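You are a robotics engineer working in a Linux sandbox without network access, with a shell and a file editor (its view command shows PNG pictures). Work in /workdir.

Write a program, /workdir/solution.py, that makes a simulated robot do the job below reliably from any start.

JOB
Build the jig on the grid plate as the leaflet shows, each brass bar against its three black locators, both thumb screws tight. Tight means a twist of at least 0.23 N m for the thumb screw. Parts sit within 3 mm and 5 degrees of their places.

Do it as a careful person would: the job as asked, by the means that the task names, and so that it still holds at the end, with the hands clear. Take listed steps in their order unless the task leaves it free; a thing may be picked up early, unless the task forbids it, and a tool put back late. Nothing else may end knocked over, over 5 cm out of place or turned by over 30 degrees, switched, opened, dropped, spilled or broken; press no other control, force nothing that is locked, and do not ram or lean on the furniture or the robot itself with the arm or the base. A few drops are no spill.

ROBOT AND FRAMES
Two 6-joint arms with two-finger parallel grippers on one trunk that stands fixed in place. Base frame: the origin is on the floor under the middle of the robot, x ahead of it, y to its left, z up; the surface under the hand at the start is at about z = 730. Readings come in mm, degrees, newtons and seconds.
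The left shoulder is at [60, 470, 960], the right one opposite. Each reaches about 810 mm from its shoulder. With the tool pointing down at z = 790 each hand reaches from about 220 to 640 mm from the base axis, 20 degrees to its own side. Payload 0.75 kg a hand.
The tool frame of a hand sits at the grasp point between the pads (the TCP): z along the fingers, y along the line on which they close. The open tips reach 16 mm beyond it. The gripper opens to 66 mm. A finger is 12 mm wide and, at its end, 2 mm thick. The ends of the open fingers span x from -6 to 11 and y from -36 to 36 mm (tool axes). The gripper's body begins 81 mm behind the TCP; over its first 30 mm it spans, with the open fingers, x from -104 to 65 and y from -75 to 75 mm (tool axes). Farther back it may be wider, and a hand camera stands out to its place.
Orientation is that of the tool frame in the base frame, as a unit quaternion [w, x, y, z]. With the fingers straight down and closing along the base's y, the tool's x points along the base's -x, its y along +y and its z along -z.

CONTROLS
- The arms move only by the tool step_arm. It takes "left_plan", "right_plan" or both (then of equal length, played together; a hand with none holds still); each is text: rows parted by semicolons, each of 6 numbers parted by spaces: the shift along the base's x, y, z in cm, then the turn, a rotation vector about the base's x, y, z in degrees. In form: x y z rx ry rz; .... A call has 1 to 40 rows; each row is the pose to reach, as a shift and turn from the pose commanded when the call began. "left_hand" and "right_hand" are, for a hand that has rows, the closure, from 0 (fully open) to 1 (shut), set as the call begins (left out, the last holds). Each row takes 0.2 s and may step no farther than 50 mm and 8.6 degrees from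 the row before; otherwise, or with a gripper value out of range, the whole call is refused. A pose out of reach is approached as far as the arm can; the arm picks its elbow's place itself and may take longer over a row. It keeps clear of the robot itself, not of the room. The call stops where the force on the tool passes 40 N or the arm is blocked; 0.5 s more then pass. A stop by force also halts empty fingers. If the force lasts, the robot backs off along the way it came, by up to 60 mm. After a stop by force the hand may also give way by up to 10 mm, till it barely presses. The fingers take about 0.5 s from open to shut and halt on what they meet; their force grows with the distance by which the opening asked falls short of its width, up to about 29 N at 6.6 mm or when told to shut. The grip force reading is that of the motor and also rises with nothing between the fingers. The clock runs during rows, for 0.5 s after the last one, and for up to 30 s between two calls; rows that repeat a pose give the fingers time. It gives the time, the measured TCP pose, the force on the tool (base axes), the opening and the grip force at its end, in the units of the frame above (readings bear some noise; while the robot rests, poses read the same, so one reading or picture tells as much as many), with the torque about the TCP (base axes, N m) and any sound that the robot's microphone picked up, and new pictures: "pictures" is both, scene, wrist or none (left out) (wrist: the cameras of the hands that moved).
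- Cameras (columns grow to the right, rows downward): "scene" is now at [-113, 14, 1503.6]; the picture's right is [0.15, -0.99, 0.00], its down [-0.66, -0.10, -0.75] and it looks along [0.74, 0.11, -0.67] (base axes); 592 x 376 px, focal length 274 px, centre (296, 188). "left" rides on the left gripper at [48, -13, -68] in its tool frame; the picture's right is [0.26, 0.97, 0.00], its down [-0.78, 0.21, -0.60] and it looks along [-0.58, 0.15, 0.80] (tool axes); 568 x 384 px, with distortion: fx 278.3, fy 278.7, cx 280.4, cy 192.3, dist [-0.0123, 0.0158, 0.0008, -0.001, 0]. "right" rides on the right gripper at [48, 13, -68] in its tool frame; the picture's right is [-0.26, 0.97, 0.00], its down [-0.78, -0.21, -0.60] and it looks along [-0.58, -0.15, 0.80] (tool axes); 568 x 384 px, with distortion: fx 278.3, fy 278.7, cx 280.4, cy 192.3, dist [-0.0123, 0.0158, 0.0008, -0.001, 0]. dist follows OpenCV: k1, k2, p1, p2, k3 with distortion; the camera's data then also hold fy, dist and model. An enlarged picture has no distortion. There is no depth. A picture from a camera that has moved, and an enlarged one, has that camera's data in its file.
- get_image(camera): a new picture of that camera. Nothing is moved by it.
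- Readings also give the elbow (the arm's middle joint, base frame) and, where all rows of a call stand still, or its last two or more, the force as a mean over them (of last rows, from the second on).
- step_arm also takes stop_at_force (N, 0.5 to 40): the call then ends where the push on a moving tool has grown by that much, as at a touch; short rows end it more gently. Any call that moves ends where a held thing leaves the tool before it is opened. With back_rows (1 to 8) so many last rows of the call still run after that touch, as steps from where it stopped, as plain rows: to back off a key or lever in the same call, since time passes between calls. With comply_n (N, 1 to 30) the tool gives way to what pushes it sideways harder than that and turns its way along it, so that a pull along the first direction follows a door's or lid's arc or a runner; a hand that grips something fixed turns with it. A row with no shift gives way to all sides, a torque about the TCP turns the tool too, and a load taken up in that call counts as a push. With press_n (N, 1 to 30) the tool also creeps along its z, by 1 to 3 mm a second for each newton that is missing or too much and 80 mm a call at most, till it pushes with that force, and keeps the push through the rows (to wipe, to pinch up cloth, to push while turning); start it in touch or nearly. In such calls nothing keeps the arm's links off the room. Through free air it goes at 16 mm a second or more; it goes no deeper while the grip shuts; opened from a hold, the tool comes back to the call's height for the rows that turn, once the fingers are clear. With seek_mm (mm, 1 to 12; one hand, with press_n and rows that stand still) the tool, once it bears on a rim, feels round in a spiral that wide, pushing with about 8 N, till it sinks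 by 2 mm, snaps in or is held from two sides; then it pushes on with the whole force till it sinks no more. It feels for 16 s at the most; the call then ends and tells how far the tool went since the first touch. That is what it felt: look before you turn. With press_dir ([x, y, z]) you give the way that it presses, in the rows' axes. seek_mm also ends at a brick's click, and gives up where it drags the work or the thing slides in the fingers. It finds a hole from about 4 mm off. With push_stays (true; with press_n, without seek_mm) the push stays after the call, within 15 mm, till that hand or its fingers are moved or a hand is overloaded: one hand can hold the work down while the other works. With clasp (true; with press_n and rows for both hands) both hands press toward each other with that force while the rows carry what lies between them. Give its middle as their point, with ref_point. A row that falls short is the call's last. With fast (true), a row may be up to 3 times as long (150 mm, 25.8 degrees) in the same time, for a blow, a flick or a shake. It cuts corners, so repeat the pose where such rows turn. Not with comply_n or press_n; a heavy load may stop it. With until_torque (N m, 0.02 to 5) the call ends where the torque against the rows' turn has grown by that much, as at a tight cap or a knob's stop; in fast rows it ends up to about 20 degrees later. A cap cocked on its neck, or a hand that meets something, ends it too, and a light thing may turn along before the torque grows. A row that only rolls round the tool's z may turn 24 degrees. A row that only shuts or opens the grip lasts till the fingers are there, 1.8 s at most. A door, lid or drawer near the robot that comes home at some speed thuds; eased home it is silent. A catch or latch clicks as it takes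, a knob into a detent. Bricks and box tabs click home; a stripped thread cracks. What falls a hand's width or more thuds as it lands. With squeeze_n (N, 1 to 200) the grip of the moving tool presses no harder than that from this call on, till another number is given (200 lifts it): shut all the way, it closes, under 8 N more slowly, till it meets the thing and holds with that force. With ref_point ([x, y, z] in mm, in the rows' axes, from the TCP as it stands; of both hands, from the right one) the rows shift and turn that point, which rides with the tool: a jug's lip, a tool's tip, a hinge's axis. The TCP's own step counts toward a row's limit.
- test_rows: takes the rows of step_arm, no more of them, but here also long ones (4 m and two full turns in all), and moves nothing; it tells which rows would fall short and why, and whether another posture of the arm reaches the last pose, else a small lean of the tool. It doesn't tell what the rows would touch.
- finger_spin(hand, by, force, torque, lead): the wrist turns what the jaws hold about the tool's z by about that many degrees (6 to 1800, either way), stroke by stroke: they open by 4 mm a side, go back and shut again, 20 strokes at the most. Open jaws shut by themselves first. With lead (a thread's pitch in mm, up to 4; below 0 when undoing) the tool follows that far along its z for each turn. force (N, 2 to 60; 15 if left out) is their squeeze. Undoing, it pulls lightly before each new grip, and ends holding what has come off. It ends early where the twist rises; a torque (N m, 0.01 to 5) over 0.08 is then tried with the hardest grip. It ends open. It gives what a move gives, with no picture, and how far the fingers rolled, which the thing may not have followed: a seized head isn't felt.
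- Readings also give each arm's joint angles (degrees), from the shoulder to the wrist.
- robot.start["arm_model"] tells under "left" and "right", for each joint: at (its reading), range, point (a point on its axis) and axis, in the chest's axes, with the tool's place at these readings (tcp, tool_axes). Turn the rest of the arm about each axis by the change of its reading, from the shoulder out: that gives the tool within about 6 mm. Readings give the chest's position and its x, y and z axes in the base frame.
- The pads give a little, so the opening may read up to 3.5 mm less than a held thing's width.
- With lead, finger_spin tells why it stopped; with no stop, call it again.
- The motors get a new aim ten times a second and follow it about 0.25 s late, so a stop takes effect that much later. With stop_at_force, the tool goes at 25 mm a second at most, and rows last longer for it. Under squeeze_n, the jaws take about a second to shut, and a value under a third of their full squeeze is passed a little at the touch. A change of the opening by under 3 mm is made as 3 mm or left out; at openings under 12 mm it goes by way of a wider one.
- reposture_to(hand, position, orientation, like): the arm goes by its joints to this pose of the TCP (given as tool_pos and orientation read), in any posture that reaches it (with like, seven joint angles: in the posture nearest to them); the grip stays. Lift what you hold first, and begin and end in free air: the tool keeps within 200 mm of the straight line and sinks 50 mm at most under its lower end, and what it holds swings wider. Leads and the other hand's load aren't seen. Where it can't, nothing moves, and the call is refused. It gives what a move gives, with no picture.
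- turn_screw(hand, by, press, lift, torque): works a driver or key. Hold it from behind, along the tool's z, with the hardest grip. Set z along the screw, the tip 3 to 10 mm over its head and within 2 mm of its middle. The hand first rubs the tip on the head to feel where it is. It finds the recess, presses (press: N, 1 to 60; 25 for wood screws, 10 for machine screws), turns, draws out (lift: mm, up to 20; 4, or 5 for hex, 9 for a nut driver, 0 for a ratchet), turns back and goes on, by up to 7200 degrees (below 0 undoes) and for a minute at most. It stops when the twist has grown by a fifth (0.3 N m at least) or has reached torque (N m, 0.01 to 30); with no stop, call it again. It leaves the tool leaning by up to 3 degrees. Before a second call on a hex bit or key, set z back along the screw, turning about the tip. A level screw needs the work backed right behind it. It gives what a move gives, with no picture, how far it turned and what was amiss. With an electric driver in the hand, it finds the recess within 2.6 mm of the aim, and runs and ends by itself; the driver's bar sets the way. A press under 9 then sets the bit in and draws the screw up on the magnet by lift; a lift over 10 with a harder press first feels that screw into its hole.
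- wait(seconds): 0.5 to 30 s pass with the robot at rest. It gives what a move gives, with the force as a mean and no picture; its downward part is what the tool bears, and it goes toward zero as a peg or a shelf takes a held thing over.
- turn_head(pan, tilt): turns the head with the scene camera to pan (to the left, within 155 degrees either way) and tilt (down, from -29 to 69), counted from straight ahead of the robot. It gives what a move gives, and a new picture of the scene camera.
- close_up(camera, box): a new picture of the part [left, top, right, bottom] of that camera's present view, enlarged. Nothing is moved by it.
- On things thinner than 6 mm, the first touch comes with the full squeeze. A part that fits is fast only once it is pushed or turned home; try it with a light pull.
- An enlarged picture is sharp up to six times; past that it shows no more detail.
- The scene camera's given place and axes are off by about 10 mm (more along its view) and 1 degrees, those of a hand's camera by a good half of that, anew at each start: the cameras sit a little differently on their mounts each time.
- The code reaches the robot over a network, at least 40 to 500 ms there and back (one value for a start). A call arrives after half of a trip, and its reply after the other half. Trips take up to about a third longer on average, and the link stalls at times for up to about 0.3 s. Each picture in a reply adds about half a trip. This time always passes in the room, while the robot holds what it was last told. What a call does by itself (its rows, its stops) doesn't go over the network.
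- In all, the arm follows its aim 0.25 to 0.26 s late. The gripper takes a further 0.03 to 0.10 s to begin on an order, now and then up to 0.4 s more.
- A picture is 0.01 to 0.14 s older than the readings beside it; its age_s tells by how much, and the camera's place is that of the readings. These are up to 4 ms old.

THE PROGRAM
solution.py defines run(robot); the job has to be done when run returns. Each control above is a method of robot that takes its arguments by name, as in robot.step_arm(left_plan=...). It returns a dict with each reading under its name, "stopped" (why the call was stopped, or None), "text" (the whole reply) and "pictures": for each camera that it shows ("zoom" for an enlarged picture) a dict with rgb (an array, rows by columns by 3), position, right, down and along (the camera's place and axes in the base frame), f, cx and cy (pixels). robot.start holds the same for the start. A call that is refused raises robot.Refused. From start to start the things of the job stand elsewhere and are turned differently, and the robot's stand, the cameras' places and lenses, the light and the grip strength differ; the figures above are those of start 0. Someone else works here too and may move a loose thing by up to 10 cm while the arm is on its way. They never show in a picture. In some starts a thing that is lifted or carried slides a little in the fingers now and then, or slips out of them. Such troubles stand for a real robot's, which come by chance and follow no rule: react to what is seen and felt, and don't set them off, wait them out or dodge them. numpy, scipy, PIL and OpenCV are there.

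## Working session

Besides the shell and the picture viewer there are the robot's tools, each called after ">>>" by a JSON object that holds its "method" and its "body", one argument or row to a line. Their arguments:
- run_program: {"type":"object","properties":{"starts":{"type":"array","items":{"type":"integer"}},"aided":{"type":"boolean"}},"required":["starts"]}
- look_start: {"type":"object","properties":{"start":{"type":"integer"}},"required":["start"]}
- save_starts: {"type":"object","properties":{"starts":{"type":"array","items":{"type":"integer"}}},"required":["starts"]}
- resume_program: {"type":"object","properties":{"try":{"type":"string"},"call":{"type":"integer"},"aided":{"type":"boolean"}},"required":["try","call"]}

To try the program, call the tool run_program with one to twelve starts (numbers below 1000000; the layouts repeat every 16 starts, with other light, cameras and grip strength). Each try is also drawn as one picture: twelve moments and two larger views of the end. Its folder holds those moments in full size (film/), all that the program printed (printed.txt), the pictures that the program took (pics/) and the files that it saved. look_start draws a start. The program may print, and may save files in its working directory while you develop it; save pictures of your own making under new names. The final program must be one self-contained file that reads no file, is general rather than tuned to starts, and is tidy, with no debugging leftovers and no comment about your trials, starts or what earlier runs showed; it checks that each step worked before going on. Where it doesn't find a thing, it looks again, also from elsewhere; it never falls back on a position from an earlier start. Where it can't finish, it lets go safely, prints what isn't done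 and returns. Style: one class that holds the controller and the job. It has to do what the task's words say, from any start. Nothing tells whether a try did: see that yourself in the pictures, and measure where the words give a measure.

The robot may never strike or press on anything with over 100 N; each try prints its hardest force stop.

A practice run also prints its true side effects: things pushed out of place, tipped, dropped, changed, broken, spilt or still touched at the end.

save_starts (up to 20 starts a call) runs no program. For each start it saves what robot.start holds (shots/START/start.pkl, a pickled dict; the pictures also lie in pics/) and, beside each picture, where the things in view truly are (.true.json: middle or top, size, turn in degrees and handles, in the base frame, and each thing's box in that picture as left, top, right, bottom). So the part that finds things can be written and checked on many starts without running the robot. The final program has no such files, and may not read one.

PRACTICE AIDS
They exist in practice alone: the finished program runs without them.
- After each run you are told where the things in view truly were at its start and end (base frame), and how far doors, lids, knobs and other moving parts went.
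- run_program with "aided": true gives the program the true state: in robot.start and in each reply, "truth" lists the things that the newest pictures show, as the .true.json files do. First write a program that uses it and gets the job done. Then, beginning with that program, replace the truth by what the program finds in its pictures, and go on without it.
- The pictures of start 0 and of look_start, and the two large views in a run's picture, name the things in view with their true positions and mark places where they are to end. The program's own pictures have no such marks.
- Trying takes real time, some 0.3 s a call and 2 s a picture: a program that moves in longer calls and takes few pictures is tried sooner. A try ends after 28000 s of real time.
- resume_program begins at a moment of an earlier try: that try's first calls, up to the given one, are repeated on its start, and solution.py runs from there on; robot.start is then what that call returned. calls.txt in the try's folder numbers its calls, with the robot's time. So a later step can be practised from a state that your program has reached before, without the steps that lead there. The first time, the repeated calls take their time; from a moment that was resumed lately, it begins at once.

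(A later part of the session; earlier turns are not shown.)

View /workdir/pics/a.png

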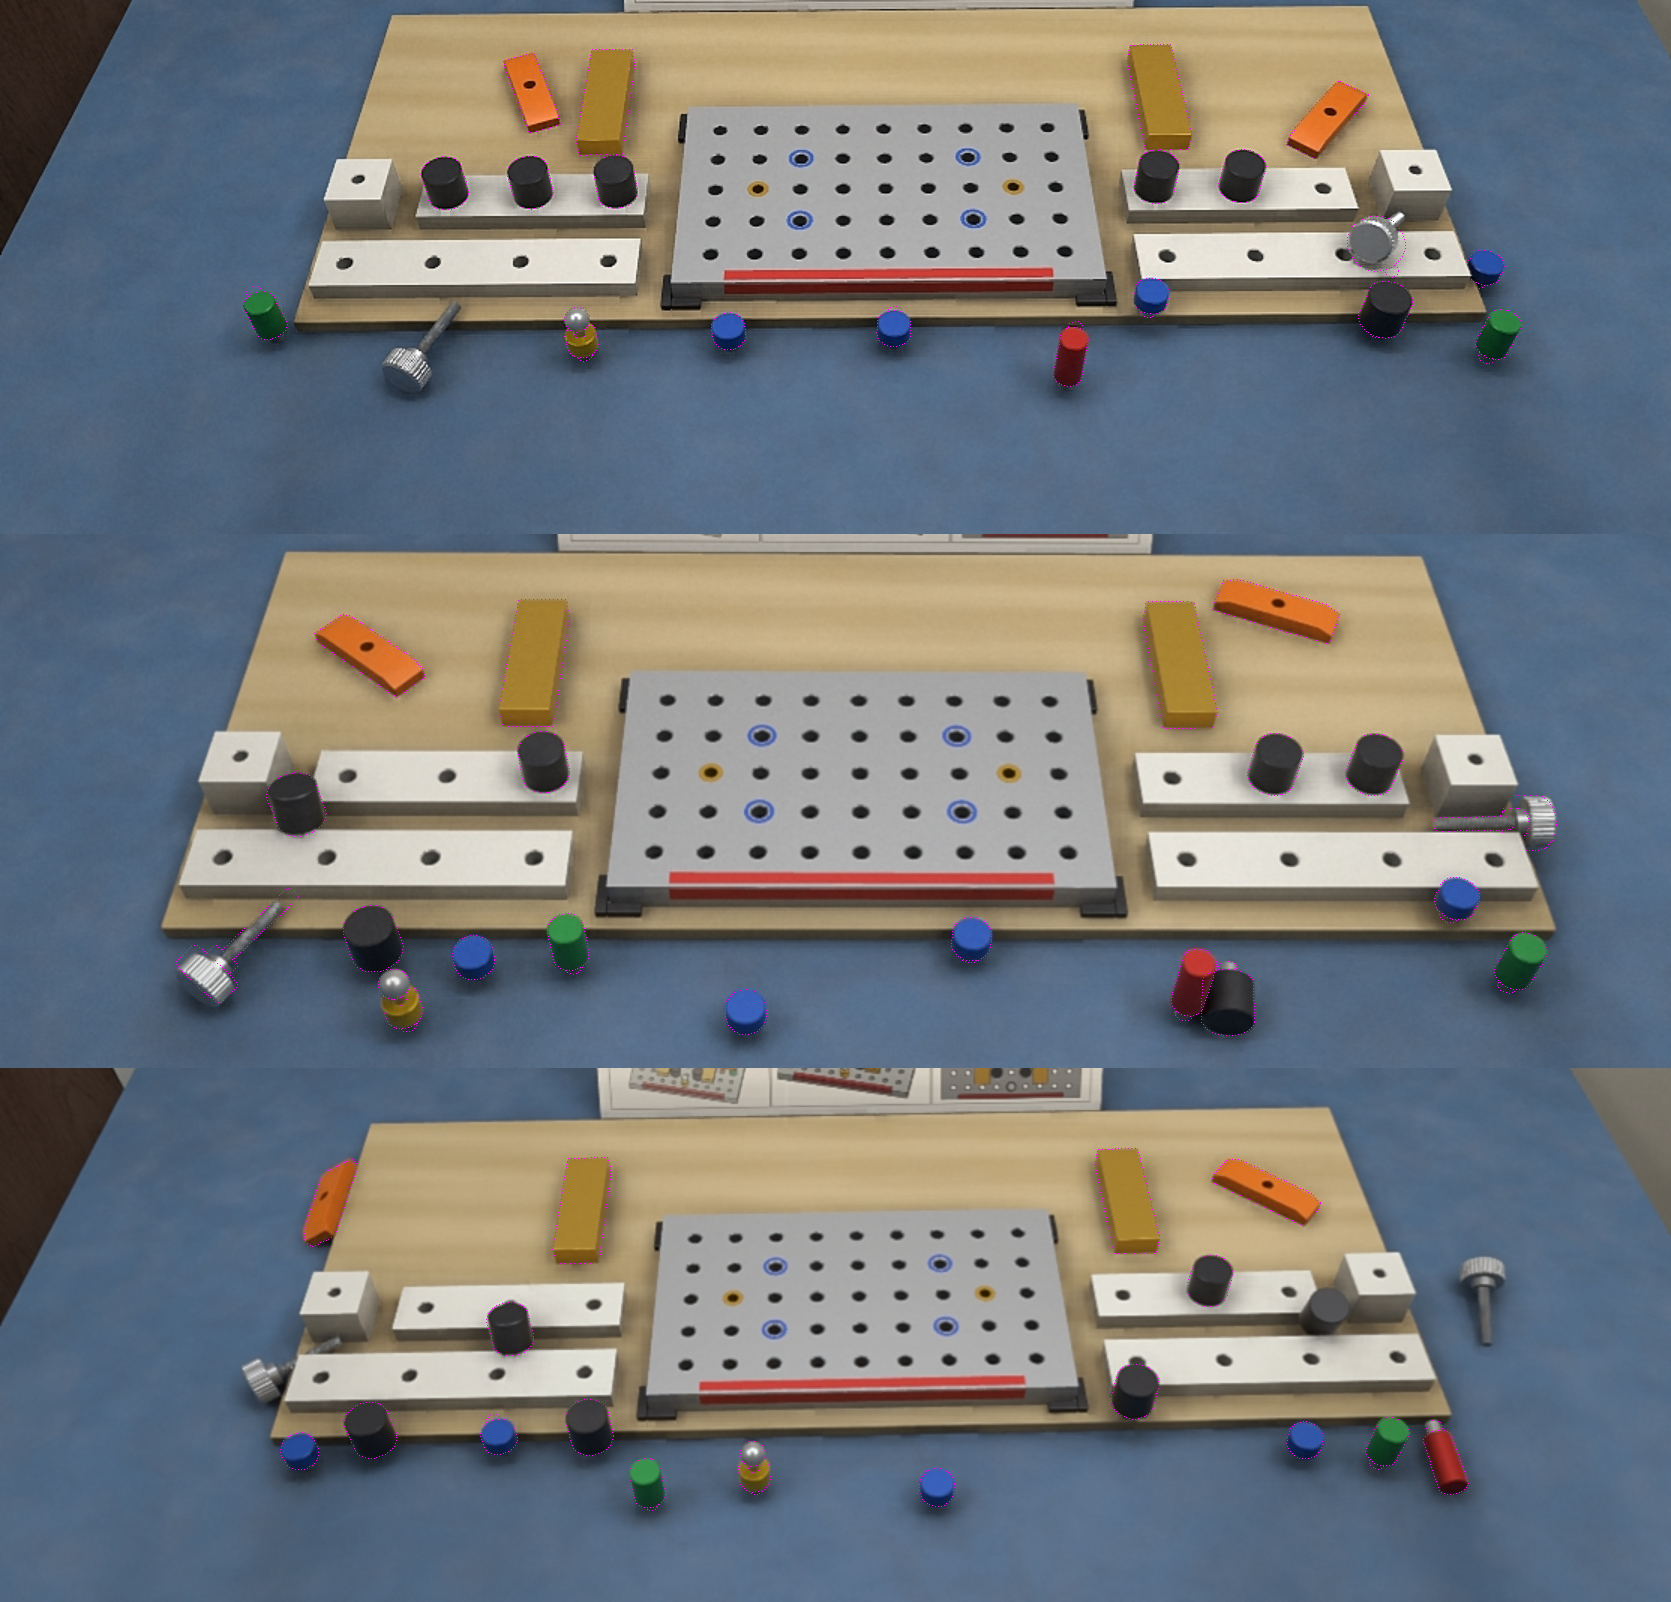

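```bash
cd /workdir; ls; ls src dev; wc -l src/*.py
```

```text
dev
pics
runs
shots
solution.py
src
start0
dev:
E.pkl
V5.pkl
__pycache__
build.sh
cal0.pkl
cal5.pkl
cal7.pkl
fit1.py
fit2.py
fr.py
fr2.py
fr3.py
geo.py
jig.py
kin.py
meas.py
plot.py
scenes.pkl
scenes.py
show.py
t1.py
t10.py
t11.py
t2.py
t3.py
t4.py
t5.py
t6.py
t6b.py
t7.py
t8.py
t9.py
vis0.py

src:
a_geometry.py
b_shapes.py
c_vision.py
d_finder.py
m_control.py
  151 src/a_geometry.py
  142 src/b_shapes.py
  222 src/c_vision.py
  192 src/d_finder.py
  239 src/m_control.py
  946 total
```

```bash
cd /workdir; cat src/a_geometry.py src/b_shapes.py
```

```text
"""Builds the two-station jig on the grid plate.

Lengths are in mm, angles in radians. The world frame is the plate's: origin in the middle of its
top, x away from the red stripe, y to the left. Poses are 4 x 4 matrices.
"""
from types import SimpleNamespace as Record

import cv2
import numpy as np
from scipy.ndimage import gaussian_filter1d
from scipy.optimize import least_squares
from scipy.spatial import ConvexHull, cKDTree
from scipy.spatial.transform import Rotation

DEG = np.pi / 180
X, Y, Z = np.eye(3)


# ---------------------------------------------------------------- poses

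def spin(axis, angle):
    """Rotation matrices about a coordinate axis (0, 1 or 2)."""
    matrix = np.zeros(np.shape(angle) + (3, 3))
    i, j = (axis + 1) % 3, (axis + 2) % 3
    matrix[..., axis, axis] = 1
    matrix[..., i, i] = matrix[..., j, j] = np.cos(angle)
    matrix[..., j, i] = np.sin(angle)
    matrix[..., i, j] = -np.sin(angle)
    return matrix


def frame(rotation=np.eye(3), origin=(0, 0, 0)):
    pose = np.zeros(np.broadcast_shapes(np.shape(rotation)[:-2], np.shape(origin)[:-1]) + (4, 4))
    pose[..., :3, :3], pose[..., :3, 3], pose[..., 3, 3] = rotation, origin, 1
    return pose


def inverse(pose):
    back = np.swapaxes(pose[..., :3, :3], -1, -2)
    return frame(back, -(back @ pose[..., :3, 3:])[..., 0])


def carry(pose, points):
    """Points (n x 3) taken along by a pose, or by each of many poses."""
    return np.asarray(points) @ np.swapaxes(pose[..., :3, :3], -1, -2) + pose[..., None, :3, 3]


def shifted(pose, offset):
    return frame(pose[..., :3, :3], pose[..., :3, 3] + offset)


def nudged(pose, twist):
    """The pose shifted by twist[:3] and turned about its own origin by twist[3:]."""
    return frame(Rotation.from_rotvec(twist[3:]).as_matrix() @ pose[:3, :3], pose[:3, 3] + twist[:3])


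def twist_to(goal, pose):
    turn = Rotation.from_matrix(goal[:3, :3] @ pose[:3, :3].T).as_rotvec()
    return np.r_[goal[:3, 3] - pose[:3, 3], turn]


def length(vector):
    return np.linalg.norm(vector, axis=-1)


def unit(vector):
    return vector / (length(vector)[..., None] + 1e-12)


def heading(vector):
    return np.arctan2(vector[..., 1], vector[..., 0])


def wrap(angle, period=2 * np.pi):
    return (angle + period / 2) % period - period / 2


def ramp(value, low, high):
    return np.clip((value - low) / (high - low), 0, 1)


def pointing(position, azimuth, tilt):
    """Tool pose with level jaws, the fingers leaning by tilt from straight down toward azimuth."""
    return frame(spin(2, azimuth) @ spin(1, np.pi - tilt), position)


def mesh(*ranges):
    return [axis.ravel() for axis in np.meshgrid(*ranges, indexing="ij")]


# ---------------------------------------------------------------- the arms

UPPER_ARM, FOREARM, HAND = np.array([59.55, 0, 300]), 300.0, 199.7
ELBOW_STRAIGHT = np.arctan2(UPPER_ARM[0], UPPER_ARM[2])
JOINT_LOW = np.array([-120, -98, 21, -171, 12, -171]) * DEG
JOINT_HIGH = np.array([120, 66, 150, 171, 115, 171]) * DEG
READ_JOINTS = [0, 1, 3, 4, 5, 6]


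def links(sign, q):
    """Turn of the shoulder, upper arm, forearm, rolled forearm and hand."""
    q = np.moveaxis(q, -1, 0)
    waist = spin(2, sign * q[0])
    forearm = waist @ spin(1, q[1] + q[2] - np.pi / 2)
    rolled = forearm @ spin(0, sign * q[3])
    hand = rolled @ spin(1, q[4]) @ spin(0, sign * q[5]) @ spin(1, np.pi / 2)
    return waist, waist @ spin(1, q[1]), forearm, rolled, hand


def forward(sign, q):
    """Tool pose relative to the shoulder; sign is -1 for the left arm and 1 for the right."""
    _, upper, forearm, _, hand = links(sign, q)
    return frame(hand, upper @ UPPER_ARM + forearm[..., 0] * FOREARM + hand[..., 2] * HAND)


def jacobian(sign, q):
    waist, upper, forearm, rolled, hand = links(sign, q)
    axes = np.array([sign * Z, waist[:, 1], waist[:, 1], sign * forearm[:, 0], rolled[:, 1], sign * hand[:, 2]])
    from_wrist = hand[:, 2] * HAND
    from_elbow = from_wrist + forearm[:, 0] * FOREARM
    levers = [from_elbow + upper @ UPPER_ARM] * 2 + [from_elbow] + [from_wrist] * 3
    return np.vstack([np.cross(axes, levers).T, axes.T])


def backward(sign, pose):
    """Joint angles for tool poses relative to the shoulder, with the elbow up and the wrist pitch positive."""
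    wrist = pose[..., :3, 3] - HAND * pose[..., :3, 2]
    upper = length(UPPER_ARM)
    bend = np.arccos(np.clip((length(wrist) ** 2 - upper ** 2 - FOREARM ** 2) / (2 * upper * FOREARM), -1, 1))
    slope = np.arctan2(length(wrist[..., :2]), wrist[..., 2])
    lift = slope - np.arctan2(FOREARM * np.sin(bend), upper + FOREARM * np.cos(bend)) - ELBOW_STRAIGHT
    elbow = bend + ELBOW_STRAIGHT
    rest = (spin(1, np.pi / 2 - lift - elbow) @ spin(2, -heading(wrist)) @ pose[..., :3, :3]
            @ spin(1, -np.pi / 2))
    roll = np.arctan2(rest[..., 1, 0], -rest[..., 2, 0])
    pitch = np.arccos(np.clip(rest[..., 0, 0], -1, 1))
    turn = np.arctan2(rest[..., 0, 1], rest[..., 0, 2])
    return np.stack([sign * heading(wrist), lift, elbow, sign * roll, pitch, sign * turn], -1)


def sag_and_friction(sign, q):
    """How far each joint's aim must lead it: against gravity, and against friction on top of that."""
    _, upper, forearm, _, hand = links(sign, q)
    out = spin(2, sign * q[0])[:, 0] / 1000
    levers = np.array([upper @ UPPER_ARM, forearm[:, 0] * FOREARM, hand[:, 2] * HAND]) @ out
    on_shoulder, on_elbow = levers @ [1, 0.55, 0.15], levers @ [0, 1, 0.3]
    on_wrist = jacobian(sign, q)[2, 3:5] / 1000
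    sag = [0, -0.055 - 3.217 * on_shoulder, 0.087 - 2.16 * on_elbow, 4 * on_wrist[0], 1.6 * on_wrist[1], 0]
    friction = [0.31, 0.155 + 1.6 * abs(on_shoulder), 0.43, 0.22, 0.08, 0.4]
    return np.array(sag) * DEG, np.array(friction) * DEG


# ---------------------------------------------------------------- shapes

def solid(points, colour, rough=None, skin=None):
    """A convex piece: its corners, bounding planes, points spread over its surface and a ball round it."""
    points = np.array(points, float)
    planes = np.unique(ConvexHull(points if rough is None else rough).equations.round(4) + 0.0, axis=0)
    middle = (points.min(0) + points.max(0)) / 2
    return Record(points=points, planes=planes, colour=colour, skin=skin, middle=middle,
                  radius=length(points - middle).max())


def rings(profile, count):
    angle = np.arange(count) * 2 * np.pi / count
    return np.vstack([np.c_[r * np.cos(angle), r * np.sin(angle), np.full(count, z)] for z, r in profile])


def spread(low, high, pitch):
    return np.linspace(low, high, 2 + int(abs(high - low) / pitch))


def cylinder(diameter, low, high, colour, foot=0.3, top=1.0):
    r = diameter / 2
    skin = np.vstack([rings([(z, r) for z in spread(low, high, 6)], 14), rings([(low, r / 2), (high, r / 2)], 5)])
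    return solid(rings([(low, r - foot), (low + foot, r), (high - top, r), (high, r - top)], 48), colour,
                 rings([(low, r), (high, r)], 18), skin)


def sphere(diameter, height, colour):
    def points(count):
        angle = np.linspace(0.15, np.pi - 0.15, count // 2)
        return rings(np.c_[height + np.cos(angle) * diameter / 2, np.sin(angle) * diameter / 2], count)
    return solid(points(32), colour, points(12), points(10))


def shell(x, y, z, pitch):
    """Points on the faces of a box."""
    points = np.transpose(mesh(*(spread(*span, pitch) for span in (x, y, z))))
    return points[((points == points.min(0)) | (points == points.max(0))).any(1)]


def box(x, y, z, colour, pitch=None):
    return solid(np.transpose(mesh(x, y, z)), colour, skin=pitch and shell(x, y, z, pitch))


def peg(diameter, height, colour, *extra):
    return [cylinder(diameter, 0, height, colour), cylinder(9.8, -PIN, 0.4, "steel", 1.0, 0.1), *extra]


def part_kind(name, count, pieces, width, grip, is_round=True):
    """width lies between the jaws; grip is the stretch (along z if round, else x) that they may take."""
    skin = np.vstack([piece.skin for piece in pieces])
    return Record(name=name, count=count, pieces=pieces, width=width, grip=grip, is_round=is_round, skin=skin,
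                  middle=pieces[0].middle, colour=pieces[0].colour, foot=skin[:, 2].min(), top=skin[:, 2].max(),
                  radius=length(skin - pieces[0].middle).max())


PIN = 12.0
STRAP_CORNERS = [(x * end, y, z) for end in (-1, 1) for y in (-12, 12) for x, z in ((40, 0), (40, 7.5), (30, 12))]
BAR = part_kind("brass bar", 2, [box((-50, 50), (-16, 16), (0, 16), "brass", 7)], 32, (-50, 50), False)
STRAP = part_kind("strap", 2, [solid(STRAP_CORNERS, "orange", skin=shell((-40, 40), (-12, 12), (0, 12), 7))],
                  24, (-40, 40), False)
PAD = part_kind("pad", 4, peg(22, 12, "blue"), 22, (0, 12))
POST = part_kind("heel post", 2, peg(20, 28, "green"), 20, (0, 28))
RED_PIN = part_kind("red pin", 1, peg(18, 40, "red"), 18, (0, 40))
BALL = part_kind("datum ball", 1, peg(20, 14, "brass", cylinder(7.5, 13.6, 23, "steel", 0.1, 0.1),
                                      sphere(16, 29, "steel")), 20, (0, 14))
LOCATOR = part_kind("locator", 6, peg(28, 26, "black"), 28, (0, 26))
SCREW = part_kind("thumb screw", 2, [cylinder(33, 7, 21, "steel", 1.0, 1.5), cylinder(8, -50, 0.4, "steel", 1.0, 0.1),
                                     cylinder(17, 0, 7.4, "steel", 0.3, 0.1)], 33, (7, 21))
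KINDS = [BAR, STRAP, PAD, POST, RED_PIN, BALL, LOCATOR, SCREW]

TABLE_TOP, BOARD_TOP, RACK_TOP, BLOCK_TOP = -32.0, -20.0, -6.0, 11.0
FIXTURES = [box((-400, 420), (-700, 700), (-90, TABLE_TOP), "table"),
            box((-99, 221), (-400, 400), (-60, BOARD_TOP), "wood"),
            box((-85, 85), (-145, 145), (-60, 0), "grey"),
            box((228, 330), (-230, 230), (-60, 300), "leaflet")]
for _side in (-1, 1):
    FIXTURES += [box((-81, -41), (170 * _side, 390 * _side), (-60, RACK_TOP), "white"),
                 box((-19, 21), (170 * _side, 330 * _side), (-60, RACK_TOP), "white"),
                 box((-19, 21), (350 * _side, 390 * _side), (-60, BLOCK_TOP), "white"),
                 box((-93, -66), (126 * _side, 153 * _side), (-60, -12), "black"),
                 box((66, 93), (126 * _side, 153 * _side), (-60, -12), "black")]
STRIPE = box((-87, -72), (-112, 112), (-16, 1), "red")
PLATE_HOLES = np.transpose(mesh(np.arange(-2, 3) * 30.0, np.arange(-4, 5) * 30.0, [0]))
RACK_HOLES = np.array([(x, y * side, RACK_TOP) for side in (-1, 1) for x, count in ((-61, 4), (1, 3))
                       for y in 190 + 60 * np.arange(count)])
BLOCK_HOLES = np.array([(1, 370 * side, BLOCK_TOP) for side in (-1, 1)])
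HOLES = np.vstack([PLATE_HOLES, RACK_HOLES])
ORIGIN = np.eye(4)

# Sections of a finger: z in the tool frame, its span along x, and along y from the jaw's place outward.
FINGER = [(16, (-1.7, 8.2), (0.1, 1.6)), (-12, (-11.6, 13.8), (2.9, 14.1)), (-30, (-18, 18), (4.7, 22)),
          (-81, (-32, 30), (4.7, 40))]
KNUCKLE = [(-27, (8, 24), (2, 30)), (-48, (8, 31), (2, 32))]


def finger_pieces(opening, sections=FINGER):
    return [solid([(x, side * (opening / 2 + y), z) for z, xs, ys in pair for x in xs for y in ys], "finger")
            for pair in zip(sections, sections[1:]) for side in (-1, 1)]


def distance(points, bodies, far=30.0):
    """From each point to the nearest of the bodies (pieces and pose), at most far; below 0 inside."""
    flat = points.reshape(-1, 3)
    nearest, low, high = np.full(len(flat), far), flat.min(0) - far, flat.max(0) + far
    for pieces, pose in bodies:
        for piece in pieces:
            corners = carry(pose, piece.points)
            first, last = corners.min(0), corners.max(0)
            if (first < high).all() and (last > low).all():
                near = np.flatnonzero(flat[:, 2] < last[2] + far)
                for axis in (0, 1):
                    near = near[abs(2 * flat[near, axis] - first[axis] - last[axis]) < last[axis] - first[axis] + 2 * far]
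                planes = piece.planes @ inverse(pose)
                gaps = (planes[:, :3] @ flat[near].T + planes[:, 3:]).max(0)
                nearest[near] = np.minimum(nearest[near], gaps)
    return nearest.reshape(points.shape[:-1])


def cast(eye, ways, pieces, pose, grow=0.0):
    """How far rays from the eye go till they meet one of the pieces, and which one (-1 for none)."""
    start, ways = (eye - pose[:3, 3]) @ pose[:3, :3], ways @ pose[:3, :3]
    depth, which = np.full(len(ways), np.inf), np.full(len(ways), -1)
    for index, piece in enumerate(pieces):
        toward = piece.middle - start
        near = np.flatnonzero(toward @ toward - (ways @ toward) ** 2 < (piece.radius + 2 * grow + 0.1) ** 2)
        rate = piece.planes[:, :3] @ ways[near].T + 1e-12
        reach = (grow - piece.planes[:, :3] @ start - piece.planes[:, 3])[:, None] / rate
        enter, leave = np.where(rate < 0, reach, 0).max(0), np.where(rate > 0, reach, np.inf).min(0)
        hit = (enter < leave) & (enter < depth[near])
        depth[near[hit]], which[near[hit]] = enter[hit], index
    return depth, which


def hidden(eye, points, bodies, grow=0.0):
    """Which points the bodies, grown by some millimetres, hide from the eye."""
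    covered, ways, span = np.zeros(len(points), bool), unit(points - eye), length(points - eye)
    for pieces, pose in bodies:
        covered |= cast(eye, ways, pieces, pose, grow)[0] < span - 0.7 - 2 * grow
    return covered
```

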